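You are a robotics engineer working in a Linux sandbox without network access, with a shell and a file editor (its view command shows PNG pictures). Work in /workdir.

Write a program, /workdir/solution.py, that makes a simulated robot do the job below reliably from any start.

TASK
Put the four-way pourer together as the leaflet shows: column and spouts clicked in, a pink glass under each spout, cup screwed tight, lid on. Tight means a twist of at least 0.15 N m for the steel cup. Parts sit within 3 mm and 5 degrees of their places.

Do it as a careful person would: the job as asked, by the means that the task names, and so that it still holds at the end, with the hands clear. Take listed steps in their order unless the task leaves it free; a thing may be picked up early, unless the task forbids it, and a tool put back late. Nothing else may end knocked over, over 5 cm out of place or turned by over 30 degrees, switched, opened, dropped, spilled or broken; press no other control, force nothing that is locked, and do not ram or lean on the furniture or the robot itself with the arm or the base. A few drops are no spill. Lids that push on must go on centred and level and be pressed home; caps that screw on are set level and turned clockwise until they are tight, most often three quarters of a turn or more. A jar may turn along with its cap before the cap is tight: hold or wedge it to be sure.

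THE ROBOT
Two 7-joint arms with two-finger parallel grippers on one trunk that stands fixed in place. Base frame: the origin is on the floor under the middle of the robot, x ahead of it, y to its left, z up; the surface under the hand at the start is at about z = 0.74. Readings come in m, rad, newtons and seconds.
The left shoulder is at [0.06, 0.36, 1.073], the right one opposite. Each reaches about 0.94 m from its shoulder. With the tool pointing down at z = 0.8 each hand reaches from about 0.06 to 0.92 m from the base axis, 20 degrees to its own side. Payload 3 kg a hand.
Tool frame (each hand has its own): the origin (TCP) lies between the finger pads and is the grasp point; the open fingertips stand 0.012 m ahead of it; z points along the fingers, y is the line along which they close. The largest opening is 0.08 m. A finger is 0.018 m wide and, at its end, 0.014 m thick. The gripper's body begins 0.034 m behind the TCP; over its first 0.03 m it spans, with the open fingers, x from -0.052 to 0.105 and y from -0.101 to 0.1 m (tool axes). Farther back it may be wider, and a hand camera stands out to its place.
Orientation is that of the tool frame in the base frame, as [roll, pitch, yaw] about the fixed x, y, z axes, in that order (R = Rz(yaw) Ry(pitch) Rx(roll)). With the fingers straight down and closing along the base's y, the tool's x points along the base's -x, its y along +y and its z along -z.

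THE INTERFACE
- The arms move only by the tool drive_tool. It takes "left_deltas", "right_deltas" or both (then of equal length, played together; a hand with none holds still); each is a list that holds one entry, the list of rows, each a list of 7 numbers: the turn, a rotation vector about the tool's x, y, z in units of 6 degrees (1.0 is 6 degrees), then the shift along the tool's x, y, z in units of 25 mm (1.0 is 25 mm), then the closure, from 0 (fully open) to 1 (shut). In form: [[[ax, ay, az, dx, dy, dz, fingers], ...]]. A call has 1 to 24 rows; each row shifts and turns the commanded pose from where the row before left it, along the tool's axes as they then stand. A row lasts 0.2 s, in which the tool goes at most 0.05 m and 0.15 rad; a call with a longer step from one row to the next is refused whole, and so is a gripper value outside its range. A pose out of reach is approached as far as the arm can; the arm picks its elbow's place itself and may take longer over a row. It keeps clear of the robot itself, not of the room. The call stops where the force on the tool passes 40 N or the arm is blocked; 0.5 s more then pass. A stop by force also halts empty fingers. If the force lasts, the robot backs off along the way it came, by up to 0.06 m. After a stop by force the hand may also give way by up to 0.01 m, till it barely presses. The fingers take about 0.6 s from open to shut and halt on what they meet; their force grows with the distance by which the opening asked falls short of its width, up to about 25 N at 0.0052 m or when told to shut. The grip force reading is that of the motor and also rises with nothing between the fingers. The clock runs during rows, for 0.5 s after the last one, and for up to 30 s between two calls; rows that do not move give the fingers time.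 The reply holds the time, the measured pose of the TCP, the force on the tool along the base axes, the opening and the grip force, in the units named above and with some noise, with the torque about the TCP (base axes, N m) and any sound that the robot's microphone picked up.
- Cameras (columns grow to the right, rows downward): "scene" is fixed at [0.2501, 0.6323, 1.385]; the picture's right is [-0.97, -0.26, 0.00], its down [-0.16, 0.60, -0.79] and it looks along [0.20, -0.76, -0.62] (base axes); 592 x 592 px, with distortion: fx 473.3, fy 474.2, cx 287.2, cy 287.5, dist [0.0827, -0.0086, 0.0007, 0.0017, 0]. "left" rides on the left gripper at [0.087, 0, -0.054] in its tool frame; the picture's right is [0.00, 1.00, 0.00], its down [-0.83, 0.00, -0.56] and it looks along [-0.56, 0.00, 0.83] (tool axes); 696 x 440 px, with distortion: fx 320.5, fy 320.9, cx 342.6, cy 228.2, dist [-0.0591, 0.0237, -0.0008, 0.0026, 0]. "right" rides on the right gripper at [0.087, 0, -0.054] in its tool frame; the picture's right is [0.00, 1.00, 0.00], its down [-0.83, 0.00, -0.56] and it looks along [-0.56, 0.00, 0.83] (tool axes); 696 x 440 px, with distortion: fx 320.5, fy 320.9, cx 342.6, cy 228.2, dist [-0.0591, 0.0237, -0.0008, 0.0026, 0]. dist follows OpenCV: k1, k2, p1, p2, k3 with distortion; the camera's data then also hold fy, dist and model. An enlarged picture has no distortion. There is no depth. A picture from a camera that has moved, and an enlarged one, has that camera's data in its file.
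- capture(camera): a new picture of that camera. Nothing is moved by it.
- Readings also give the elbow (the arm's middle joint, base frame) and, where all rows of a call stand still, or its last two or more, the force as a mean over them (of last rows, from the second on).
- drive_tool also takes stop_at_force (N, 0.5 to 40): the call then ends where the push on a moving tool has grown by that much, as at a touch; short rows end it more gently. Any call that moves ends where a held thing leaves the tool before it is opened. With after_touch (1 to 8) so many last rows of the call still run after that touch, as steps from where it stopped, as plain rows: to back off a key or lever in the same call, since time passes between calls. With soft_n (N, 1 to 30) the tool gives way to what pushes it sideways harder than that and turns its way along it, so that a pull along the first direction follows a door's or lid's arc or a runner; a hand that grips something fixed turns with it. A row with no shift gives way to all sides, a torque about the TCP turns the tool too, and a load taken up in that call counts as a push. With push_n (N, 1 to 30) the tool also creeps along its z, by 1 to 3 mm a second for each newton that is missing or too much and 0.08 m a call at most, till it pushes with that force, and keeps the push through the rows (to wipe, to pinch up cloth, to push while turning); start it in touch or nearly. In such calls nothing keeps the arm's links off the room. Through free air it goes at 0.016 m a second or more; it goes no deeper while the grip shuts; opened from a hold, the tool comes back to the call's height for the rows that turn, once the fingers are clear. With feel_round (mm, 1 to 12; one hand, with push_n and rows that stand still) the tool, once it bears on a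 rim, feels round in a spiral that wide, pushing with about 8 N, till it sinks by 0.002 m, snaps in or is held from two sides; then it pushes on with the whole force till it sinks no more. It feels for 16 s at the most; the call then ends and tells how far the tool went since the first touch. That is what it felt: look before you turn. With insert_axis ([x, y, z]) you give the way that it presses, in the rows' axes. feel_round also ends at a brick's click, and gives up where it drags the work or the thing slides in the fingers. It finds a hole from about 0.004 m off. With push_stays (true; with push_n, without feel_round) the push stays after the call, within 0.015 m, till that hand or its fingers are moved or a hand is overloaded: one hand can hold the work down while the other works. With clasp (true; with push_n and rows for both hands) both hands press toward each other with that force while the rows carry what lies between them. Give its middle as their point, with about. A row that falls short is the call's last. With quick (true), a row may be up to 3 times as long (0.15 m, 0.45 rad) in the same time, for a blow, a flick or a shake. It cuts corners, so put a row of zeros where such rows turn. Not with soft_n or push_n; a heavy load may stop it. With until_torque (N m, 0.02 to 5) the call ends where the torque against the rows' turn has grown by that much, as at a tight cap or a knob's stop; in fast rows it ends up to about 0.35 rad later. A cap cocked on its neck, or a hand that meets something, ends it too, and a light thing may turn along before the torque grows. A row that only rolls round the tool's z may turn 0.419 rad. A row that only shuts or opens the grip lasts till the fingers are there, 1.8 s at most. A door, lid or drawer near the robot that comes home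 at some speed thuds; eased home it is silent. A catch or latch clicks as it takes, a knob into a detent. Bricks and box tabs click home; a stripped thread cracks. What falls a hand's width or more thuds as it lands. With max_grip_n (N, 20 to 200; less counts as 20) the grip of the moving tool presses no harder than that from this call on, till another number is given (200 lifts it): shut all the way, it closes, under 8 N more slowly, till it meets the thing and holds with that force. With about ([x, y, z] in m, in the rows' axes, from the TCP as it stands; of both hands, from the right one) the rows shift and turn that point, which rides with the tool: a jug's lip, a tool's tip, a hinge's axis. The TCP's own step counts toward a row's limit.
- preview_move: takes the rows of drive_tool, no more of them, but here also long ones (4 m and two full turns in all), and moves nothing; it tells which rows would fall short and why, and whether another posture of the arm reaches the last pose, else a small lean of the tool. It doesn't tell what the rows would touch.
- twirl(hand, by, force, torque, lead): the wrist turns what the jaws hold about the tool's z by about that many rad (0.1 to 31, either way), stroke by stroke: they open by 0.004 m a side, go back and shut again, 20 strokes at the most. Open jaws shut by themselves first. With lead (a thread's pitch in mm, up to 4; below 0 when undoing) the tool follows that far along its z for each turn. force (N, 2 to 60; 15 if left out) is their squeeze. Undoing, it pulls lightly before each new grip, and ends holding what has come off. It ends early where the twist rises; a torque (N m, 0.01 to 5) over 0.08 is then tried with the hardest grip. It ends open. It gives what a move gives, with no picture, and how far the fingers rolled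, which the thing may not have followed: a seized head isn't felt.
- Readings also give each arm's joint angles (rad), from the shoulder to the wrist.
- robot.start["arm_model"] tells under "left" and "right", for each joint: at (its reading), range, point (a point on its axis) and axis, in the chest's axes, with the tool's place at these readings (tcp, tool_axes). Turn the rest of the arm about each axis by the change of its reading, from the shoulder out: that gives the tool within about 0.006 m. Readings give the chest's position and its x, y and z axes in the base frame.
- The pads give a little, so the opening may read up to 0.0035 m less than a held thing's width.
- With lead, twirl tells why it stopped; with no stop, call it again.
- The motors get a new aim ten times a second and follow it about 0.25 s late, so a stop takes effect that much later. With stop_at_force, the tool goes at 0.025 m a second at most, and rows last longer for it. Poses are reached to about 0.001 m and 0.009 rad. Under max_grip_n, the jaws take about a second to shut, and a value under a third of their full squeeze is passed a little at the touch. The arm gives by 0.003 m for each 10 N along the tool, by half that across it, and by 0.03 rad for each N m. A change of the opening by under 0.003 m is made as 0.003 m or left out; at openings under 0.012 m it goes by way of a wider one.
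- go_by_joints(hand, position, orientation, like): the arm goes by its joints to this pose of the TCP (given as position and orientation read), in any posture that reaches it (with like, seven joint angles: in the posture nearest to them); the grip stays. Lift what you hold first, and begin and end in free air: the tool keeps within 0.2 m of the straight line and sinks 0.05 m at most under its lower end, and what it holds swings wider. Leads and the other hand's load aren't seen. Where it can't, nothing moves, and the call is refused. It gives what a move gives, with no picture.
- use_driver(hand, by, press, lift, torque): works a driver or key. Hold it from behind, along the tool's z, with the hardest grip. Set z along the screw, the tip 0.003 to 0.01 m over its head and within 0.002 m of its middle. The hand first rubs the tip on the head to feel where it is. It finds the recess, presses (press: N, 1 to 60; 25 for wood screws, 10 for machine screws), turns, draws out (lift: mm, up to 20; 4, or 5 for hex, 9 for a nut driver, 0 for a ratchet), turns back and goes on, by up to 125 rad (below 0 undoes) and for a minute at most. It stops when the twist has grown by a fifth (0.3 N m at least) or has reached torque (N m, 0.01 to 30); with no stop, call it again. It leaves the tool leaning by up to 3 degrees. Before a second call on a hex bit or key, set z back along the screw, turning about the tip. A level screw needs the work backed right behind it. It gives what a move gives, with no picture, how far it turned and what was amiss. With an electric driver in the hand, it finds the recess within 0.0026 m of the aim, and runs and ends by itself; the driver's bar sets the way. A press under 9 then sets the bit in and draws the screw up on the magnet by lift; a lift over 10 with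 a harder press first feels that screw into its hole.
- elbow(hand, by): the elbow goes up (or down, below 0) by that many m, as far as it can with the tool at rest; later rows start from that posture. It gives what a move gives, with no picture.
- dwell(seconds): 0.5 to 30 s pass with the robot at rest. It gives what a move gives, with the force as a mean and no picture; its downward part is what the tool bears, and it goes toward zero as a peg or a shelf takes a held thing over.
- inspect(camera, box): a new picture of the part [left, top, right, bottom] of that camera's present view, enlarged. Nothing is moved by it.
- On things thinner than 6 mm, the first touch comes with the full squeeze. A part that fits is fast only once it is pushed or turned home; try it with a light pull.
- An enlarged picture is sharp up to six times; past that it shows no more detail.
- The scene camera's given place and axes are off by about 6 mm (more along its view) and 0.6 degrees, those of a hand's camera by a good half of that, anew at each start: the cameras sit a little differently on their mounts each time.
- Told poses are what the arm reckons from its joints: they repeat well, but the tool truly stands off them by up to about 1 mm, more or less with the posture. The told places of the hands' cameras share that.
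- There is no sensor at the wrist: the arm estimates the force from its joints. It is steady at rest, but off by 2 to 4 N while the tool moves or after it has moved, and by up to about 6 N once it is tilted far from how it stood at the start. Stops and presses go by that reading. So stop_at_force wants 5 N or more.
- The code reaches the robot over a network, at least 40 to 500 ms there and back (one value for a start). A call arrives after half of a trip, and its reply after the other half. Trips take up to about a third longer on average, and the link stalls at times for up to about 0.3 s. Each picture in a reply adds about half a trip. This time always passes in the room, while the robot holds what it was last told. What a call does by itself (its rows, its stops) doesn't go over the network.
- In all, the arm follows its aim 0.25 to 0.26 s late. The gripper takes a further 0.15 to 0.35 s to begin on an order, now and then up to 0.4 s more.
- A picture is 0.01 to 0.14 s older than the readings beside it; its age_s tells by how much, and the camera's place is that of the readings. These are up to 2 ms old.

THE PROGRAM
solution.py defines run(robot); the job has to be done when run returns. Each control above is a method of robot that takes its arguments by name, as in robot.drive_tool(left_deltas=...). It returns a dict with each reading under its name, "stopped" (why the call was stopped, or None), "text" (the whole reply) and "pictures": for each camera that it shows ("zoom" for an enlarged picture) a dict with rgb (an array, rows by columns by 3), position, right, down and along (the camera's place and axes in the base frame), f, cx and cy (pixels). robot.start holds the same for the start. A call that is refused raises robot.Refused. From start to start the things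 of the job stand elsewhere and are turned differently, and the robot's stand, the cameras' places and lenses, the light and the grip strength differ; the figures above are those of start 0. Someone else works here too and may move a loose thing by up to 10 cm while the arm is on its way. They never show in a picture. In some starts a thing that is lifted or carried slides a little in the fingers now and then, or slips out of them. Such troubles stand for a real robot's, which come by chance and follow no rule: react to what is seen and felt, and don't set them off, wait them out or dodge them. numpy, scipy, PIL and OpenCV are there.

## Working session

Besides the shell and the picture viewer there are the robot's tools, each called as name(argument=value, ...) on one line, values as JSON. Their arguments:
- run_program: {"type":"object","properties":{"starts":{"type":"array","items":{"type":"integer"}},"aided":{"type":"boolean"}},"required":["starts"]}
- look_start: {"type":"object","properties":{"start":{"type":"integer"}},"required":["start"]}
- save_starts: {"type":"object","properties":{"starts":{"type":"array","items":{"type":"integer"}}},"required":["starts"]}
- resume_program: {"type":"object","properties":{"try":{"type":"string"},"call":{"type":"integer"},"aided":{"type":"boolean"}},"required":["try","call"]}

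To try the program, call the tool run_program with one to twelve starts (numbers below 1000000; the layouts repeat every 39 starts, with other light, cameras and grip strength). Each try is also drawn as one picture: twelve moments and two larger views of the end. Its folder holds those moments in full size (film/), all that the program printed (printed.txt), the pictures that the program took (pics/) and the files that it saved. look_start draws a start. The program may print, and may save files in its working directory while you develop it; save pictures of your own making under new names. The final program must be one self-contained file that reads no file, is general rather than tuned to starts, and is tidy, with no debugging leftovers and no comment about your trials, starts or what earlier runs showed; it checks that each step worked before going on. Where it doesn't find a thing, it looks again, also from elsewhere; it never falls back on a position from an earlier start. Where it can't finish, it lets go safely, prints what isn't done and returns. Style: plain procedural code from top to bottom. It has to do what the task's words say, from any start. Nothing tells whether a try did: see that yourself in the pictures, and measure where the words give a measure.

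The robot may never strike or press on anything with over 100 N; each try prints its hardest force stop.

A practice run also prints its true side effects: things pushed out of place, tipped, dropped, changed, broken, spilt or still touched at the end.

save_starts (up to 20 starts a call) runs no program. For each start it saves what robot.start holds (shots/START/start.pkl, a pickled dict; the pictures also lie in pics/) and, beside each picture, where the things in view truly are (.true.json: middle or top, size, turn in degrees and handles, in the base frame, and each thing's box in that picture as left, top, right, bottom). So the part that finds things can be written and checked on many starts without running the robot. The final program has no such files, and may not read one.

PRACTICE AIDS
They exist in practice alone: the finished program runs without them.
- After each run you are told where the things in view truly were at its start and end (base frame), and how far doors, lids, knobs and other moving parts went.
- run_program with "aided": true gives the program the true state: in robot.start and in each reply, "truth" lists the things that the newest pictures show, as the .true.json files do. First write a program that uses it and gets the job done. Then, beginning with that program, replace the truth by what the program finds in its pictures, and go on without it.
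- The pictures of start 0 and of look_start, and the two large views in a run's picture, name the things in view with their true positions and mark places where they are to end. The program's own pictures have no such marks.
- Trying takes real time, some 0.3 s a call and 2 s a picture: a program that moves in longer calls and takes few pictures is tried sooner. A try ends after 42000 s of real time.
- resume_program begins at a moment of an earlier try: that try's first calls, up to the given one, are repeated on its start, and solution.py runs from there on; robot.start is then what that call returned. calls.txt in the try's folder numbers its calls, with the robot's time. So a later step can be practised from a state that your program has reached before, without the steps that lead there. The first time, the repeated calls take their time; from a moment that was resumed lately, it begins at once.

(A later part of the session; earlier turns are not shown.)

```bash
cd /workdir/dev; cat devhead.py devtail.py build.sh L; cat tools.py; cat t20.py; ls ../runs | tail -12
```

```text
import sys,time,pickle
np.set_printoptions(precision=2,suppress=True,linewidth=220)
_LOG={}
def log(*a):
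    if 'f' not in _LOG: _LOG['f']=open('log.txt','w',buffering=1)
    r=_LOG.get('robot')
    print('[%d %.0f]'%((r.n,r.t) if r else (0,0)),*[round(float(x),3) if isinstance(x,(float,np.floating)) else x for x in a],file=_LOG['f'])
def st(a,b):
    s=step_between(a,b); return np.r_[np.degrees(s[:3]),s[3:]*1000]
_KNOWN=('time','left_','right_','chest','left joints','right joints','taken')
class Rec:
    def __init__(s,robot):
        s._r=robot; s.start=robot.start; s.Refused=robot.Refused; s.n=0; s.t=0; s.truth=None; _LOG['robot']=s
        s.f=open('rec.pkl','wb'); s._put('start',{},robot.start)
    def _put(s,name,kw,r):
        r=dict(r); r['pictures']={k:{a:b for a,b in v.items() if a!='rgb'} for k,v in r.get('pictures',{}).items()}
        pickle.dump((name,kw,r),s.f); s.f.flush(); s.t=r.get('time',s.t); s.truth=r.get('truth',s.truth)
        x=[l for l in r['text'].split('\n') if l and not l.startswith(_KNOWN) and 'so far' not in l]
        if x and name!='inspect': log('   >',name,' | '.join(x))
    def __getattr__(s,name):
        def f(**kw):
            s.n+=1
            r=getattr(s._r,name)(**kw); s._put(name,kw,r); return r
        return f
def true_things(s):
    sys.path.insert(0,'/workdir/dev'); from lay import truth
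    T=truth(s%39); out=[]
    add=lambda k,p,**kw: out.append(dict(kind=k,pose=p,hand=None,lost=False,seat=None,**kw))
    c=[t for t in T if t['name']=='square column'][0]['centre']
    add('table',shift(c[0]+.19,c[1]-.27,.74)); add('rack',shift(c[0]-.03,c[1],.74))
    L=[t for t in T if t['name']=='pourer leaflet'] or [dict(centre=[c[0]+.393,c[1]-.09],yaw=-90)]
    add('leaflet',shift(*L[0]['centre'][:2],.743)@turn('z',L[0]['yaw']+90)@shift(-.0965)@turn('y',-62))
    for t in T:
        k={'pourer foot':'foot','red cross piece':'cross','pink shot glass':'glass','red lid':'lid','square column':'column','spout':'spout','steel cup':'cup'}.get(t['name'])
        if k: add(k,shift(*t['centre'])@turn('z',t['yaw'])@turn('y',t['tilt'])@shift(z=-t['size'][2]/2))
    return out
def one(job,k): return [t for t in job['things'] if t['kind']==k][0]
NAMES={'foot':'pourer foot','cross':'red cross piece','glass':'pink shot glass','lid':'red lid','column':'square column','spout':'spout','cup':'steel cup'}
def told(job,thing,pose):
    m=apply(pose,SHAPES[thing['kind']]['middle']); c=[t for t in job['robot'].truth or [] if t['name']==NAMES.get(thing['kind'])]
    if not c: return ''
    t=min(c,key=lambda t:norm(t['centre']-m)); return 'ERR %s tilt %d/%d'%(np.round((m-t['centre'])*1000,1),round(tilt_of(pose)),t['tilt'])
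def checkpoint(job):
    r=job['robot']
    if RESUME and not _LOG.get('resumed'):
        _LOG['resumed']=1; f=open('/workdir/runs/%s/jobs.pkl'%RESUME[0],'rb')
        while True:
            n,j=pickle.load(f)
            if n==RESUME[1]: break
        for k in ('arm_model',): r.start.setdefault(k,j['start'][k])
        j.pop('start'); job.update(j); job['reading']=r.start
        for v in job['optics'].values(): v['rgb']=np.zeros((440,696,3))
    if 'j' not in _LOG: _LOG['j']=open('jobs.pkl','wb')
    j={k:v for k,v in job.items() if k not in('robot','optics')}; j['start']={'arm_model':r.start['arm_model'],'chest axes':r.start['chest axes'],'chest position':r.start['chest position']}
    j['optics']={h:{k:x for k,x in v.items() if k not in('rgb','tensor')} for h,v in job['optics'].items()}
    pickle.dump((r.n,j),_LOG['j']); _LOG['j'].flush(); return '--- cpu %.0f'%time.process_time()
RESUME=None
_run=run
def run(robot):
    if RESUME: robot.start['pictures']=pickle.load(open('/workdir/shots/0/start.pkl','rb'))['pictures']; robot.start.setdefault('arm_model',pickle.load(open('/workdir/runs/%s/jobs.pkl'%RESUME[0],'rb'))[1]['start']['arm_model'])
    _run(Rec(robot))
#!/bin/bash
# build.sh            -> development build with logging ; build.sh RUN CALL -> resume build ; build.sh final -> clean build
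cd /workdir/dev
if [ "$1" = final ]; then cat src/*.py | grep -v '^\s*log(' > ../solution.py
else (cat src/*.py devhead.py; [ -n "$1" ] && echo "RESUME=('$1',$2)"; cat devtail.py) > ../solution.py; fi
python -m py_compile ../solution.py && wc -l ../solution.py
#!/bin/bash
# L run-prefix pattern [width]
for d in /workdir/runs/$1*; do echo "== $(basename $d)"; grep -E "$2" $d/log.txt | sed -E 's/ +/ /g; s/\[ /[/g; s/ \]/]/g; s/; the commanded pose.*//; s/the force on the tool changed by as much as was asked/TOUCH/; s/ \((left|right) hand\)//; s/tool went since the first touch/went/' | cut -c1-${3:-170}; done
import pickle,glob,json,os,re
from PIL import Image
for f in sorted(glob.glob('/workdir/dev/src/*.py')): exec(compile(open(f).read(),f,'exec'))
np.set_printoptions(precision=2,suppress=True,linewidth=200)
def rundir(n): return glob.glob('/workdir/runs/%03d_*'%n)[0] if isinstance(n,int) else '/workdir/runs/%03d_start%d'%n
def load(n):
    d=rundir(n); f=open(d+'/rec.pkl','rb'); calls=[]
    while True:
        try: calls.append(pickle.load(f))
        except EOFError: break
    files=[x for x in sorted(glob.glob(d+'/pics/*.png'),key=lambda s:int(os.path.basename(s).split('_')[0])) if not os.path.basename(x).startswith('000')]
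    out=[];last=None
    for name,kw,r in calls:
        if 'left_position' in r: last=r
        if name in('capture','inspect'):
            p=dict(list(r['pictures'].values())[0]); p['file']=files[len(out)]; p['rgb']=np.array(Image.open(p['file']).convert('RGB'))
            h=kw['camera']; p['hand']=h; p['told']=frame(p['position'],Rotation.from_matrix(np.c_[p['right'],p['down'],p['along']]).as_matrix())
            if h!='scene':
                p['tool']=frame(last[h+'_position'],Rotation.from_euler('xyz',last[h+'_orientation']).as_matrix()); p['width']=last[h+'_width']
            p['r']=last; out.append(p)
    return out,calls
def draw(view,items,up=1,gain=1.4,screens=(),crop=None):
    im=(255*(view['rgb']/255.)**(1/gain)).astype(np.uint8)
    im=cv2.resize(im,None,fx=up,fy=up,interpolation=cv2.INTER_CUBIC); allp=[]
    for form,pose in items:
        p=edge_profiles(form,pose,view,1*MM,screens)
        if not p: continue
        m,w=matches(p,np.zeros(6),0.2*MM); allp.append(p['pixels'])
        for u,ww in zip(p['pixels'],w):
            cv2.circle(im,tuple(int(x) for x in np.rint(((u+.5)*up-.5)*16)),14,(0,255,0) if ww>0.4 else (255,0,255),-1,cv2.LINE_AA,4)
    if crop and allp:
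        a=np.vstack(allp)*up; c=(a.max(0)+a.min(0))/2; s=max((a.max(0)-a.min(0)).max()*1.25,40)
        im=cv2.resize(cv2.getRectSubPix(im,(int(s),int(s)),tuple(map(float,c))),(crop,crop),interpolation=cv2.INTER_AREA)
    return im
def grid(ims,cols,out='/workdir/dev/m.png'):
    h=max(i.shape[0] for i in ims);w=max(i.shape[1] for i in ims)
    M=np.zeros((h*((len(ims)+cols-1)//cols),w*cols,3),np.uint8)
    for i,im in enumerate(ims): M[i//cols*h:i//cols*h+im.shape[0],i%cols*w:i%cols*w+im.shape[1]]=im
    Image.fromarray(M).save(out)
def st(a,b):
    s=step_between(a,b); return np.r_[np.degrees(s[:3]),s[3:]*1000]
NOM=frame((0.0865,0,-0.0538),np.c_[[0,1,0],unit(np.array([-0.8264,0,-0.5632])),unit(np.array([-0.5632,0,0.8264]))])
def bundle(build,x0,sig,tols=(1.0,0.6,0.35,0.2,0.15,0.15),verbose=True):
    """build(x)-> list of (form,pose,view); generic dims/poses fit"""
    x=np.array(x0,float); sig=np.array(sig,float); x0=x.copy()
    for tol in tols:
        base=build(x); obs=[]
        for form,pose,view in base:
            p=edge_profiles(form,pose,view,3*tol*MM,())
            if not p: obs.append(None); continue
            m,w=matches(p,np.zeros(6),tol*MM)
            P=outline(form,apply(inv(pose),view['camera'][:3,3]))[0]; U=project(view,apply(pose,P))[0]
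            idx=norm(p['pixels'][:,None]-U[None],axis=2).argmin(1)
            obs.append((idx,p['normal'],p['pixels'],m,w,len(P)))
        def res(items):
            o=[]
            for (form,pose,view),ob in zip(items,obs):
                if ob is None: continue
                P=outline(form,apply(inv(pose),view['camera'][:3,3]))[0]
                if len(P)!=ob[5]: return None
                o.append(((project(view,apply(pose,P[ob[0]]))[0]-ob[2])*ob[1]).sum(1))
            return np.concatenate(o)
        J=[]
        for i in range(len(x)):
            for e in (1e-3,-1e-3):
                y=x.copy(); y[i]+=e*sig[i]; r=res(build(y))
                if r is not None: break
            J.append(r/e if r is not None else 0*res(base))
        J=np.array(J).T; m=np.concatenate([o[3] for o in obs if o]); w=np.concatenate([o[4] for o in obs if o])
        H=(J.T*w)@J+np.eye(len(x)); x=x+sig*np.linalg.solve(H,(J.T*w)@m-(x-x0)/sig)
    if verbose: print('share %.2f rms %.2f'%(w.mean(),np.sqrt((w*m*m).sum()/w.sum())))
    return x,sig*np.sqrt(np.diag(inv(H)))
def d6(v): return np.r_[np.radians(v[:3]),np.array(v[3:6])*MM]
def survey_views(s,run=11,calibrated=True):
    P,C=load((run,s)); M=pickle.load(open(rundir((run,s))+'/mount.pkl','rb'))
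    return [make_view(p,p['tool']@(M[p['hand']] if calibrated else CAMERA_MOUNT),[(finger_shape(p['width']),p['tool'])]) for p in P if 'zoom' not in p['file']]
def jobs(d):
    f=open(d+'/jobs.pkl','rb'); out=[]
    while True:
        try: out.append(pickle.load(f))
        except EOFError: break
    import types
    for n,j in out: j['robot']=types.SimpleNamespace(start=j['start'],Refused=KeyError,truth=None)
    return out
def top(job,extra=(),scale=600):
    im=np.full((int(.95*scale),int(1.15*scale),3),255,np.uint8); px=lambda p:np.int32(np.c_[(.5-p[:,1])*scale,(1.1-p[:,0])*scale])
    col={'table':(225,220,200),'leaflet':(200,200,255),'rack':(200,150,80),'foot':(70,70,70),'glass':(255,130,180),'spare':(170,200,200),'cross':(220,0,0),'lid':(220,0,0),'cup':(120,140,170),'spout':(0,0,0),'column':(0,120,0)}
    for t in job['things']:
        for s in SHAPES[t['kind']]['solids'][:1 if t['kind']=='table' else 9]: cv2.fillConvexPoly(im,cv2.convexHull(px(apply(t['pose'],hull_of(s)))),col[t['kind']])
    for p in extra: cv2.circle(im,tuple(map(int,px(np.array([p]))[0])),3,(0,160,255),-1)
    return im
# planning on true layouts with a kinematic fake
exec(open('tools.py').read()); exec(open('devhead.py').read())
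from fake import Fake
import sys,traceback
def fake_stock(job):
    raise SystemError
def fake_survey(job):
    T=true_things(S); rng=np.random.default_rng(SEED*100+S)
    T=sorted(T,key=lambda t:(['table','leaflet','rack','foot']+list(WANTED)).index(t['kind']))
    T=[new_thing(t['kind'],t['pose']) for t in T]
    for t in T:
        if t['kind']=='column' or t['kind']=='spout' and tilt_of(t['pose'])<20: t['home']='rack'
        elif t['kind'] in('spout','cup'):
            m=middle_of(t); best=None
            for k in range(30):
                p=shift(m[0],m[1],.74)@turn('z',rng.uniform(0,360))@resting(t['kind'],tilt_of(t['pose']))
                pts=np.vstack([apply(p,hull_of(s)) for s in SHAPES[t['kind']]['solids']]); g=gaps(np.c_[pts,np.zeros(len(pts))][None],[o for o in T[1:] if o is not t and o['kind']!='leaflet']).min()
                if best is None or g>best[0]: best=(g,p)
                if g>0: break
            t['pose']=best[1]
    for i in range(4):
        for j in range(3): T.append(new_thing('spare',T[0]['pose']@shift(.172+.062*j,-.355+.062*i)))
    for k in WANTED: WANTED[k]=len(of_kind(T,k))
    job['things']=T; job['surveyed']=True
survey=fake_survey; take_stock=fake_stock
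fit=lambda form,guess,*a,**k:(guess,.9); look=lambda *a:dict(screens=[]); press=lambda job,*a,**k:job.update(snapped=True); screw_tight=lambda *a:None
_pick=pick_up
def pick_up(job,plan):
    job['robot'].grab=plan['grip']['width']-.001; OUT.append('%s%s>%s%d%s'%(plan['thing']['kind'][:2],plan['hand'][0].upper(),plan['to']['base']['kind'][:2],plan['cost'],'R'*int(plan['grip']['doubt']!=.004))); _pick(job,plan)
SEED=int(sys.argv[1])
for S in eval(sys.argv[2]):
    os.makedirs(f'/tmp/f{SEED}/start{S}',exist_ok=True); os.chdir(f'/tmp/f{SEED}/start{S}'); _LOG.clear(); OUT=[]; t0=time.time(); F=Fake(S,globals())
    import io,contextlib; b=io.StringIO()
    try:
        with contextlib.redirect_stdout(b): run(F)
    except SystemError: pass
    print(S,'%.0fs'%(time.time()-t0),F.n,len(OUT),' '.join(o for o in OUT if len(sys.argv)>3 or not re.match(r'((gl.>fo|co.>fo|sp.>cr|cu.>cr|li.>cu|cr.>co|cu.>ta)\d|sp.>ra(\d|1[0-3])|sp.>ta(1\d|2[0-5]))$',o)),b.getvalue().replace('The pourer is complete.','').strip(),flush=True)
011_start5
011_start7
011_start8
012_start1
013_start1
014_start1
015_start1
016_start1
017_start0
017_start2
017_start4
017_start5
```

```bash
cd /workdir/dev; cut -c1-220 ../runs/017_start0/log.txt | head -120
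```

```text
[0 0] --- cpu 1
[10 13] search table 0 [81, 68, 63]
[10 13] search leaflet -60 [94, 59, 54]
[10 13] search rack 0 [86, 59, 63]
[10 13] search foot 0 [93]
[13 20] cal [ 0.12  0.34  0.12 -5.26  7.64 -5.32] 0.79
[15 22] cal [ 0.3   0.17  0.15  1.36 10.88 -2.33] 0.829
[17 26] cal [ 0.01 -0.08  0.27  1.77  2.64 -4.94] 0.834
[19 28] cal [ 0.06  0.07  0.04 -4.4   1.73 -5.1 ] 0.807
[21 31] cal [-0.03 -0.13  0.09  0.78 -0.85 -2.17] 0.892
[21 31] mount right [ 0.19  0.03 -0.12] [ 2.49 -2.04 -5.43] 0.173 0.509
[24 39] cal [ 0.18  0.08 -0.05 -0.08 -0.    3.86] 0.683
[26 42] cal [-0.11  0.15  0.07 -1.07  4.16  6.97] 0.831
[28 45] cal [-0.31  0.01  0.09 -4.34  9.61  3.97] 0.753
[30 48] cal [ 0.1  -0.15  0.11 -7.31  3.71  6.65] 0.837
[32 51] cal [ 0.21 -0.1   0.23 -3.72  0.76  7.16] 0.792
[32 51] mount left [ 0.21 -0.04  0.15] [0.39 3.73 5.7 ] 0.17 0.467
[50 74] nest column 0.602
[53 78] examine column [0.44 0.09 0.8 ] [ 0.    0.   -0.31 -0.37 -0.19  0.  ] [0.96] ERR [0.1 0.4 1.4] tilt 0/0
[53 78] nest column 0.143
[53 78] nest spout 0.06
[53 78] nest spout 0.089
[53 78] nest spout 0.081
[53 78] nest spout 0.08
[53 78] search cross 0 [130, 41]
[56 86] examine cross [0.61 0.17 0.75] [0.   0.   0.03 0.57 1.09 0.  ] [0.83] ERR [1.1 0.4 0.7] tilt 0/0
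[56 86] search lid 0 [128, 74, 72, 68, 61, 67, 52]
[59 93] examine lid [ 0.56 -0.43  0.74] [ 0.    0.   -1.84  0.32  0.05  0.  ] [0.89] ERR [-0.2 -0.5  0.5] tilt 0/0
[59 93] search glass 0 [134, 118, 124, 131, 129, 124, 127, 128, 118, 116, 117, 113, 109, 108, 107, 47, 80, 36, 31, 38, 38, 39, 44, 35, 29, 31, 26]
[59 93] pink [38.45 37.79 28.65 24.15  8.83  6.18  5.3   1.66  0.32 -0.63 -0.82 -2.28 -2.85 -3.04 -3.4  -6.36]
[59 93] search cup 73 [62]
[61 96] examine cup [ 0.56 -0.3   0.77] [  0.     0.    98.96 -63.79  18.47   0.  ] [0.62 0.44 0.31 0.2  0.18] ERR [ 0.3 -0.9  0.4] tilt 73/73
[61 96] search spout 91 [94, 103, 102, 98, 46]
[63 101] examine spout [0.32 0.03 0.75] [-0.    0.    1.98 -1.31  1.    0.  ] [0.74 0.74 0.74 0.44 0.44] ERR [-0.2 -0.6  0.9] tilt 91/91
[65 104] examine spout [ 0.33 -0.2   0.75] [ 0.   -0.   -0.14 -0.56 -0.88  0.  ] [0.7  0.69 0.43 0.43 0.41] ERR [-0.1 -0.7  0.9] tilt 91/91
[68 110] examine spout [0.45 0.19 0.75] [ 0.   -0.   -0.38 -1.4   1.1   0.  ] [0.66 0.66 0.53 0.36 0.36] ERR [-0.2 -0.1  0.9] tilt 91/91
[71 114] examine spout [ 0.38 -0.04  0.75] [-0.   -0.    2.37  0.12  0.64  0.  ] [0.54 0.54 0.42 0.42 0.41] ERR [0.7 0.3 0.9] tilt 91/91
[71 114] PICK column right 3.411 lean 0 tilt 0 0.024 [0.44 0.09 0.8 ] to foot
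[74 121] examine column [0.44 0.09 0.8 ] [ 0.    0.   -0.09 -0.17 -0.5   0.  ] [0.68] ERR [-0.1 -0.1  1.4] tilt 0/0
[79 129]   lifted 0.024 25.1
[79 129] --- cpu 15
[79 129]  PUT column foot 3.199 tilt 0 [ 0.58 -0.07  0.76]
[85 134]   inhand [-0.   -0.2  -0.   -0.06 -0.58 -0.06] 0.796 ERR [-0.  -0.5  1.5] tilt 0/0
[85 134]   seen foot [0.   0.   0.01 0.16 0.06 0.12] 0.806 ERR [0.1 0.3 0.1] tilt 0/0
[87 139]    > drive_tool stopped in row 14 (right hand): the force on the tool changed by as much as was asked; the commanded pose now lies on the row's line, as far along as the tool got
[87 139]   down [ 0.08  0.02 -0.08  0.4   0.32  1.73] [-0.3, 0.7, 0.4]
[88 142]    > drive_tool heard: snap
[88 142]     force [-0.4, -0.2, 12.4]
[89 143]   pressed [-0.25 -0.3   0.21  0.55 -0.64  0.33] True
[91 146] --- cpu 16
[91 146] PICK spout right 19.679 lean 90 tilt 1 0.018 [ 0.38 -0.04  0.75] to table
[96 152] examine spout [ 0.38 -0.04  0.75] [-0.    0.    1.49 -0.74  0.35  0.  ] [0.85 0.85 0.51 0.32 0.29] ERR [0.2 0.2 0.9] tilt 91/91
[101 161]   lifted 0.017 24.7
[101 161] --- cpu 17
[101 161]  PUT spout table 14.643 tilt 1 [ 0.67 -0.27  0.75]
[107 170]   inhand [ 0.    0.74  0.   -0.04 -0.04 -0.05] 0.668 ERR [-0.9 -0.4  0.3] tilt 92/91
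[109 173]   down [-0.23  0.06  0.29  0.41  0.05 -0.09] [-2.1, 0.3, 4.5]
[112 176] examine spout [ 0.7  -0.27  0.75] [-0.   -0.    0.36  0.53 -3.1   0.  ] [0.84 0.84 0.51 0.5  0.32] ERR [-0.5 -0.2  0.9] tilt 91/91
[112 176] --- cpu 19
[112 176] PICK cup right 4.391 lean 20 tilt 53 0.056 [ 0.56 -0.31  0.77] to table
[117 183] examine cup [ 0.56 -0.31  0.77] [ 0.    0.    0.13 -0.41  0.88  0.  ] [0.6  0.6  0.6  0.24 0.21] ERR [-0.   0.   0.4] tilt 73/73
[122 191]   lifted 0.056 24.4
[122 191] --- cpu 21
[122 191]  PUT cup table 3.244 tilt 20 [ 0.69 -0.39  0.74]
[128 197]     refit cup 0.54 [-0.06 -0.15  0.    0.78 -0.37 -0.02] 0.625
[128 197]   inhand [-0.    0.91  0.   -0.26 -0.05 -0.29] 0.54 ERR [ 0.3 -0.7  1. ] tilt 1/1
[130 200]   down [-0.15  0.06 -0.02  0.22 -0.52  0.37] [-2.0, -1.5, 3.9]
[133 204] examine cup [ 0.69 -0.39  0.79] [ 0.    0.    0.82 -0.38 -0.48  0.  ] [0.58] ERR [-1.6  0.3  0.7] tilt 0/0
[133 204] --- cpu 21
[133 204] PICK spout right 7.875 lean 91 tilt 0 0.036 [ 0.7  -0.28  0.75] to table
[139 214] examine spout [ 0.7  -0.28  0.75] [ 0.    0.   -0.18  0.2   0.49  0.  ] [0.73 0.73 0.72 0.41 0.31] ERR [-0.3  0.2  0.9] tilt 91/91
[144 222]   lifted 0.036 25.4
[144 222] --- cpu 26
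[144 222]  PUT spout table 16.123 tilt 0 [ 0.59 -0.28  0.75]
[149 227]     refit spout 0.602 [ 4.44  3.04 -0.01  0.23 -0.68 -0.59] 0.655
[149 227]   inhand [-0.    0.49  0.    0.12 -0.2   0.17] 0.602 ERR [-0.1  0.7  1.1] tilt 91/91
[151 230]   down [ 0.   -0.36  0.09 -0.67  0.46  0.11] [-2.1, -1.6, 4.7]
[154 232] examine spout [ 0.62 -0.27  0.75] [-0.   -0.    1.15  2.78 -5.05  0.  ] [0.78 0.77 0.43 0.36 0.32] ERR [-0.4  0.2  0.9] tilt 91/91
[154 232] --- cpu 28
[154 232] PICK spout right 9.978 lean 45 tilt 46 0.018 [ 0.62 -0.27  0.75] to rack
[159 240] examine spout [ 0.62 -0.27  0.75] [ 0.    0.    0.23  0.74 -0.19  0.  ] [0.77 0.77 0.76 0.46 0.44] ERR [0.3 0.1 0.9] tilt 91/91
[164 247]   lifted 0.017 25.0
[164 247] --- cpu 29
[164 247]  PUT spout rack 5.376 tilt 45 [0.38 0.06 0.75]
[167 253]    > go_by_joints heard: thud | stopped (right hand): the held thing left the tool; the commanded pose is now the measured one
[167 253] TROUBLE the spout slipped out of the fingers
[167 253] --- cpu 30
[187 280] nest column 0.155
[187 280] nest glass 0.058
[187 280] nest glass 0.073
[187 280] nest glass 0.143
[187 280] nest glass 0.121
[187 280] nest spout 0.026
[187 280] nest spout 0.042
[187 280] nest spout 0.054
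[187 280] nest spout 0.083
[187 280] search cross 0 [117, 33]
[190 287] examine cross [0.61 0.17 0.75] [ 0.    0.   -0.04  0.69  0.07  0.  ] [0.82] ERR [ 0.2 -0.1  0.7] tilt 0/0
[190 287] search lid 0 [133, 58, 57, 43, 42, 40]
[193 295] examine lid [ 0.56 -0.43  0.74] [ 0.    0.   -2.31  1.09 -0.82  0.  ] [0.88] ERR [-0.3 -0.8  0.5] tilt 0/0
[193 295] search glass 0 [136, 136, 133, 126, 119, 62, 102, 38, 79, 37, 94, 32, 33, 97, 26, 41, 26, 31, 28, 25, 27, 34, 26, 26]
[193 295] pink [ 36.43  28.19  27.31  25.36   0.     0.     0.    -8.96 -14.15]
[193 295] search cup 73 [70]
[196 300] examine cup [ 0.72 -0.38  0.77] [ -0.     0.   -28.64 -32.9   16.66   0.  ] [0.13 0.11 0.11 0.11 0.11] ERR [ 1.9  3.6 -6.6] tilt 73/0
[196 300] search cup 0 [129, 32, 21, 18, 24]
[199 304] examine cup [ 0.69 -0.39  0.79] [0.   0.   0.53 2.07 0.23 0.  ] [0.91] ERR [-0.4 -0.1  0.7] tilt 0/0
[199 304] search spout 91 [102, 94, 90, 67, 55, 52]
[202 308] examine spout [ 0.33 -0.2   0.75] [-0.   -0.    0.56 -0.31 -0.96  0.  ] [0.69 0.69 0.69 0.46 0.46] ERR [-0.2 -0.4  0.9] tilt 91/91
[205 312] examine spout [0.32 0.03 0.75] [-0.    0.    2.88 -0.45  0.53  0.  ] [0.74 0.74 0.74 0.47 0.47] ERR [-0.2 -1.   0.9] tilt 91/91
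[208 318] examine spout [0.45 0.19 0.75] [  0.     0.   -88.3  -31.45  22.68   0.  ] [0.66 0.66 0.52 0.38 0.34] ERR [ 0.1 -0.3  0.9] tilt 91/91
[210 321] examine spout [0.59 0.14 0.75] [  0.     0.   -93.35  19.9  -34.     0.  ] [0.57 0.57 0.39 0.38 0.35] ERR [-0.1  0.2  0.9] tilt 91/91
[210 321] PICK spout left 8.105 lean 30 tilt 61 0.018 [0.32 0.03 0.75] to rack
[213 327] examine spout [0.32 0.03 0.75] [-0.   -0.   -0.13 -0.32  1.04  0.  ] [0.71 0.71 0.7  0.5  0.5 ] ERR [-0.5  0.1  0.9] tilt 91/91
[218 335]   lifted 0.017 25.8
[218 335] --- cpu 42
[218 335]  PUT spout rack 4.46 tilt 30 [0.38 0.06 0.75]
[220 336] refused it found no way there; nothing moved
[220 336] detour
[225 343]     refit spout 0.52 [ 0.01 -2.23  0.01 -0.86  0.33 -0.46] 0.622
[225 343]   inhand [ 0.    2.23  0.   -0.51 -0.33  0.83] 0.622 ERR [ 0.3  0.1 -0.1] tilt 2/0
```

```bash
cd /workdir/dev; cut -c1-200 ../runs/017_start0/log.txt | sed -n '120,150p'; ./L 017_start2 'PICK|PUT|inhand|seen|down|felt|force|TROUBLE|>|refit|lifted' | head -40; ./L 017_start4 'cal|mount|search (lea|ta|ra|fo)|PICK|PUT|inhand|seen|down|felt|force|TROUBLE|>|refit' | head -120
```

```text
[225 343]   inhand [ 0.    2.23  0.   -0.51 -0.33  0.83] 0.622 ERR [ 0.3  0.1 -0.1] tilt 2/0
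[225 343]   seen rack [ 0.    0.    0.01 -0.06  0.4  -0.27] 0.801 
[227 347]   down [-0.09 -0.01  0.05 -0.35 -0.23 -1.91] [4.7, 1.2, 3.0]
[230 349] examine spout [0.38 0.06 0.77] [ 0.    0.   -0.23 -2.96 -0.26  0.  ] [0.2] ERR [ 8.5  0.5 -0.4] tilt 0/9
[230 349] TROUBLE the spout didn't stay where it was put
[230 349] --- cpu 42
[249 378] nest column 0.228
[249 378] nest glass 0.067
[249 378] nest glass 0.081
[249 378] nest glass 0.211
[249 378] nest glass 0.127
[249 378] nest spout 0.093
[249 378] nest spout 0.086
[249 378] nest spout 0.081
[249 378] nest spout 0.098
[249 378] search cross 0 [127, 39, 39]
[252 386] examine cross [0.61 0.17 0.75] [ 0.    0.    0.    0.25 -0.07  0.  ] [0.83] ERR [ 0.6 -0.   0.7] tilt 0/0
[252 386] search lid 0 [133, 81, 64, 60, 51, 50, 58]
[255 393] examine lid [ 0.56 -0.43  0.74] [ 0.    0.   -2.15  0.46  0.    0.  ] [0.86] ERR [ 0.1 -0.5  0.5] tilt 0/0
[255 393] search glass 0 [128, 138, 128, 133, 127, 121, 121, 118, 120, 120, 117, 127, 119, 112, 119, 116, 61, 47, 51, 39, 48, 51, 40, 28, 43, 36, 28]
[255 393] pink [39.41 37.95 33.69 30.73  7.7   5.63  5.05  3.52 -2.11 -2.53 -3.43 -4.44 -4.78 -4.84 -6.48 -9.78]
[255 393] search cup 73 [49]
[255 393] search cup 0 [140, 29, 23, 27, 28]
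[257 399] examine cup [ 0.69 -0.39  0.79] [0.   0.   0.13 0.37 0.34 0.  ] [0.91] ERR [-0.2 -0.3  0.7] tilt 0/0
[257 399] search spout 91 [102, 67, 86, 55, 47, 51, 36, 71, 42]
[259 402] examine spout [ 0.33 -0.2   0.75] [-0.    0.   -0.38 -0.33 -0.46  0.  ] [0.7  0.69 0.42 0.42 0.41] ERR [ 0.  -0.6  0.9] tilt 91/91
[262 409] examine spout [0.45 0.19 0.75] [ 0.    0.   -1.66 -0.69  1.24  0.  ] [0.66 0.66 0.52 0.52 0.37] ERR [ 0.1 -0.2  0.9] tilt 91/91
[266 417] examine spout [ 0.91 -0.22  0.75] [ -0.     0.    12.06 -14.9    6.32   0.  ] [0.15 0.13 0.13 0.12 0.12] ERR [ 297.5 -335.     0.9] tilt 91/91
[270 426] examine spout [0.59 0.13 0.75] [  0.     0.   -92.37  20.95 -32.87   0.  ] [0.58 0.58 0.41 0.41 0.41] ERR [ 0.4 -0.1  0.9] tilt 91/91
[270 426] examine spout [ 0.96 -0.22  0.75] [0. 0. 0. 0. 0. 0.] [0. 0. 0. 0. 0.] ERR [ 353.9 -355.4    0.9] tilt 91/91
[273 433] examine spout [ 0.33 -0.22  0.75] [  0.    -0.    90.17 -34.32  -9.8    0.  ] [0.26 0.21 0.18 0.18 0.15] ERR [-11.6 -11.5   0.9] tilt 91/91
== 017_start2
[74 137] PICK column right 3.437 lean 0 tilt 0 0.024 [0.49 0.19 0.8] to foot
[82 150] lifted 0.024 42.1
[82 150] PUT column foot 3.19 tilt 0 [0.59 -0.08 0.76]
[88 157] refit column 0.787 [0.31 0.01 0. 0.41 0.38 -0.37] 0.842
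[88 157] inhand [-0. -0.4 0. 0.03 -0.44 0.04] 0.787 ERR [0.3 -1. 0.2] tilt 0/0
[88 157] seen foot [0. 0. 0.08 0.39 -0.25 -0.18] 0.841 ERR [-0.1 -0.2 -0.7] tilt 0/0
[90 163] > drive_tool stopped in row 14: TOUCH
[90 163] down [-0.35 -0.01 -0.03 0.41 -0.02 2.54] [0.1, -1.0, 2.3]
[91 166] force [0.6, -1.4, 10.8]
[93 171] > drive_tool heard: snap
[93 171] force [-0.5, -3.1, 21.2]
[96 175] PICK spout left 11.795 lean 45 tilt 46 0.018 [0.61 0.13 0.75] to rack
[105 192] lifted 0.016 42.0
[105 192] PUT spout rack 5.216 tilt 45 [0.43 0.12 0.75]
[111 203] inhand [-0. -0.19 -0. -0.07 0.2 -0.08] 0.586 ERR [0.5 -1. 0.2] tilt 0/1
[111 203] seen rack [0. 0. 0.01 0.12 -0.31 -0.26] 0.884 
[113 208] down [-0.03 -0.11 0.09 0.62 -0.03 -2.39] [3.0, -2.1, 1.5]
[116 211] TROUBLE the spout didn't stay where it was put
[158 297] TROUBLE not found: spout
[201 381] TROUBLE not found: spout
[243 468] TROUBLE not found: spout
[281 550] TROUBLE not found: spout
[325 646] TROUBLE not found: spout
== 017_start4
[10 14] search table 0 [70, 49, 44]
[10 14] search leaflet -60 [64, 64, 35]
[10 14] search rack 0 [65, 73, 71]
[10 14] search foot 0 [80]
[13 21] cal [0.08 -0.13 0.16 5. 15.45 -3.91] 0.838
[15 23] cal [-0.1 -0.01 -0.04 7.02 13.91 -4.55] 0.843
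[17 25] cal [-0.49 -0.35 -0.33 7.7 6.68 -1.55] 0.518
[19 28] cal [-0.87 0.03 0.11 1.14 3.12 -3.83] 0.83
[21 32] cal [-0.34 0.55 0.08 -3.12 10.09 -4.45] 0.853
[21 32] mount right [-0.04 0.47 0.05] [3.37 1.42 -1.25] 0.723 2.895
[21 32] TROUBLE the views of the foot disagree
[32 51] search table 0 [68, 66, 41]
[32 51] search leaflet -60 [69, 65, 36]
[32 51] search rack 0 [58, 71, 68]
[32 51] search foot 0 [74]
[34 58] cal [0.11 0.09 0.02 3.08 16.32 -4.7] 0.885
[36 61] cal [-0.73 -0.25 -0.37 7.67 7.81 -0.41] 0.507
[38 64] cal [-0.94 0.07 0.14 1.41 4.28 -3.87] 0.829
[40 67] cal [-0.16 0.52 0.22 -3.73 13.79 -4.14] 0.819
[42 70] cal [-0.58 0.14 0.07 0.38 6.34 -4.26] 0.848
[42 70] mount right [-0.08 0.58 -0.26] [2.76 1.3 -2.3] 0.983 3.888
[42 70] TROUBLE the views of the foot disagree
[53 89] search table 0 [73, 46, 50]
[53 89] search leaflet -60 [59, 36, 34]
[53 89] TROUBLE the leaflet is not to be seen
[63 108] search table 0 [69, 47, 42]
[63 108] search leaflet -60 [71, 66, 49]
[63 108] search rack 0 [62, 69, 73]
[63 108] search foot 0 [73]
[66 116] cal [-0.34 0.33 -0.1 -1.5 5.02 -3.91] 0.826
[68 120] cal [0.16 0.04 -0.07 4.62 7.63 -3.8] 0.883
[70 122] cal [-0.17 0. -0.3 7.3 4.19 -4.95] 0.809
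[72 126] cal [-0.91 0.08 0.07 0.82 -4.09 -3.76] 0.823
[74 129] cal [-0.2 0.49 0.04 -3.82 5.65 -4.29] 0.83
[74 129] mount right [0.04 0.52 -0.43] [2.7 2.96 -5.58] 0.432 1.053
[77 136] cal [0.08 0.3 -0.2 7.68 -0.19 5.93] 0.689
[79 139] cal [-0.29 0.25 -0.21 3.93 6.68 4.63] 0.689
[81 142] cal [0.1 -0.15 -0.08 -0.21 0.6 7.64] 0.768
[83 145] cal [0.24 0.1 0.07 1.72 -2.37 7.58] 0.731
[85 148] cal [0.21 -0.22 -0.19 -2.42 -3.54 4.52] 0.662
[85 148] mount left [0.26 -0.01 0.21] [-0.78 3.51 7.25] 0.207 0.636
[121 216] PICK column right 3.582 lean 0 tilt 0 0.024 [0.44 0.14 0.8] to foot
[129 232] PUT column foot 3.351 tilt 0 [0.45 -0.15 0.76]
[134 236] refit column 0.509 [-0.04 0.02 0. -0.16 -1.34 2.46] 0.812
[134 236] inhand [0. 0.04 0. 1.26 -0.47 -2.47] 0.812 ERR [-0.3 -0.4 2.] tilt 0/0
[134 236] seen foot [0. 0. 0.04 0.48 0.29 -0.4] 0.763 ERR [-1.2 -0.7 1.4] tilt 0/0
[136 242] > drive_tool stopped in row 13: TOUCH
[136 242] down [0.04 0.17 -0.04 0.1 0.08 1.97] [-0.3, 0.0, 0.2]
[137 246] > drive_tool heard: snap
[137 246] force [-1.8, -1.3, 12.4]
[140 249] PICK spout left 17.389 lean 90 tilt 1 0.018 [0.37 0.01 0.75] to table
[149 265] PUT spout table 12.338 tilt 1 [0.71 0.23 0.75]
[154 272] refit spout 0.396 [-0.19 -0.11 -0. 0.18 -0.89 -1.11] 0.478
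[154 272] inhand [0. 0.08 0. 0.3 -0.24 0.47] 0.396 ERR [-1.8 1.7 0.2] tilt 91/91
[156 275] down [-0.03 -0.02 0.12 0.22 -0.31 -0.82] [-3.0, 0.2, 1.2]
[159 278] PICK spout left 9.433 lean 60 tilt 31 0.018 [0.61 -0.05 0.75] to rack
[167 291] PUT spout rack 4.608 tilt 60 [0.38 0.07 0.75]
[172 298] refit spout 0.461 [0.57 1.34 -0. -2.73 0.79 -2.94] 0.763
[172 298] inhand [0. 1.45 -0. -1.12 -0.33 3.91] 0.763 ERR [-0.4 0.4 -1.5] tilt 1/1
[172 298] PUT spout rack 3.998 tilt 58 [0.38 0.16 0.75]
[177 304] inhand [0. 0.04 0. -0. -0.05 -0.] 0.748 ERR [-0.6 0.6 -0.5] tilt 0/2
[177 304] seen rack [0. 0. -0.07 -0.06 -1.06 0.22] 0.642 
[179 309] > drive_tool stopped in row 10: TOUCH
[179 309] down [0.09 0.07 0.04 0.18 -0.04 -0.54] [-0.3, 2.1, 0.6]
[182 311] PICK spout right 10.019 lean 30 tilt 61 0.018 [0.3 0.03 0.75] to rack
[191 329] PUT spout rack 4.346 tilt 30 [0.38 0.07 0.75]
[197 337] refit spout 0.661 [0. 2.59 0.02 5.66 0.08 2.33] 0.549
[197 337] inhand [0. 1.52 -0. -0.12 -0.29 -0.13] 0.661 ERR [0.1 0.2 1.3] tilt 2/1
[197 337] refit rack 0.671 [0. 0. 0.65 -7.09 -0.11 0.11] 0.643
[197 337] seen rack [0. 0. 0.64 -3.2 0.25 1.7] 0.671 
[199 341] > drive_tool stopped in row 5: TOUCH
[199 341] down [-0.02 0.07 -0.07 0.09 0.12 12.26] [-0.5, 0.1, 1.6]
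[200 346] > drive_tool the right went: [0.0015, 0.0002, -0.0185] | stopped in row 14: it sank and bears again, or is held from two sides
[200 346] force [-0.3, -0.5, 2.2]
[201 346] felt [-0.67 -0.11 -0.13 1.79 -0.13 -6.17] [-0.5, -0.4, 1.9]
[204 349] TROUBLE the spout didn't stay where it was put
[245 421] PICK cup right 4.847 lean 30 tilt 43 0.056 [0.62 -0.28 0.77] to table
[255 440] PUT cup table 3.257 tilt 30 [0.54 0.01 0.74]
[260 446] refit cup 0.486 [-0.11 -0.11 -0. 1.13 -0.75 0.24] 0.705
[260 446] inhand [-0. 0.16 0. 1.02 -0.27 -0.88] 0.705 ERR [0.1 0. 1.4] tilt 0/0
[262 449] > drive_tool stopped in row 3: TOUCH
[262 449] down [-0.14 0.06 0.07 0.23 0.26 0.61] [-0.3, 0.7, 1.6]
[265 452] PICK spout left 9.4 lean 45 tilt 46 0.018 [0.54 0.2 0.75] to rack
[275 471] PUT spout rack 5.497 tilt 45 [0.37 0.2 0.75]
[279 478] inhand [-0. 0.41 0. -0.12 -0.31 -0.15] 0.479 ERR [-0.3 2.3 0.3] tilt 0/0
[279 478] refit rack 0.555 [0. 0. -0.85 -5.07 2.03 -0.36] 0.538
[279 478] seen rack [0. 0. -0.79 4.2 1.57 -0.64] 0.555 
[281 482] down [0.01 -0.02 -0.27 -0.31 -0.33 -2.11] [-1.1, -1.5, 0.9]
[284 485] TROUBLE the spout didn't stay where it was put
[320 555] TROUBLE not found: spout
```

```bash
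cd /workdir/dev; cat mont.py; ls ../runs/017_start0/pics | grep png | sed -n '55,80p' | tr '\n' ' '; ls ../runs/017_start2/pics | grep png | sed -n '30,50p' | tr '\n' ' '; sed -n '222,232p' ../runs/017_start0/calls.txt | cut -c1-150
```

```text
import sys,glob
from PIL import Image,ImageDraw
def mont(fs,cols,out='/workdir/dev/m.png',scale=1.0,gain=1.0):
    ims=[Image.open(f).convert('RGB') for f in fs]
    w=int(max(i.size[0] for i in ims)*scale);h=int(max(i.size[1] for i in ims)*scale)
    M=Image.new('RGB',(w*cols,h*((len(ims)+cols-1)//cols)))
    for i,(f,im) in enumerate(zip(fs,ims)):
        im=im.resize((int(im.size[0]*scale),int(im.size[1]*scale)),Image.LANCZOS)
        if gain!=1: im=im.point(lambda v:255*(v/255)**(1/gain))
        ImageDraw.Draw(im).text((3,3),f.split('/')[-1],fill=(255,255,0)); M.paste(im,(i%cols*w,i//cols*h))
    M.save(out)
if __name__=='__main__':
    mont(sys.argv[4:],int(sys.argv[1]),scale=float(sys.argv[2]),gain=float(sys.argv[3]))
227_zoom.png 230_zoom.png 233_zoom.png 237_zoom.png 240_zoom.png 243_zoom.png 245_zoom.png 249_zoom.png 260_left.png 261_zoom.png 267_zoom.png 272_left.png 275_left.png 278_right.png 281_right.png 284_right.png 287_right.png 291_zoom.png 294_zoom.png 296_zoom.png 298_zoom.png 302_zoom.png 306_zoom.png 310_zoom.png 314_zoom.png 320_left.png 090_zoom.png 094_zoom.png 098_zoom.png 109_right.png 110_zoom.png 125_zoom.png 137_left.png 138_zoom.png 143_zoom.png 150_left.png 153_left.png 157_left.png 160_left.png 164_right.png 167_right.png 170_zoom.png 174_zoom.png 177_zoom.png 181_zoom.png 184_zoom.png 188_zoom.png 222 342.6 s drive_tool
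223 342.9 s capture
224 343.1 s inspect
225 344.3 s go_by_joints
226 346.9 s drive_tool
227 348.0 s drive_tool
228 349.4 s drive_tool
229 349.6 s inspect
230 350.7 s drive_tool
231 353.7 s drive_tool
232 355.0 s drive_tool
```

```bash
cd /workdir/dev; R=../runs; python mont.py 3 0.75 1.4 $R/017_start0/pics/{260_left,261_zoom,267_zoom}.png $R/017_start2/pics/{137_left,138_zoom,143_zoom}.png
```

```text
(no output)
```

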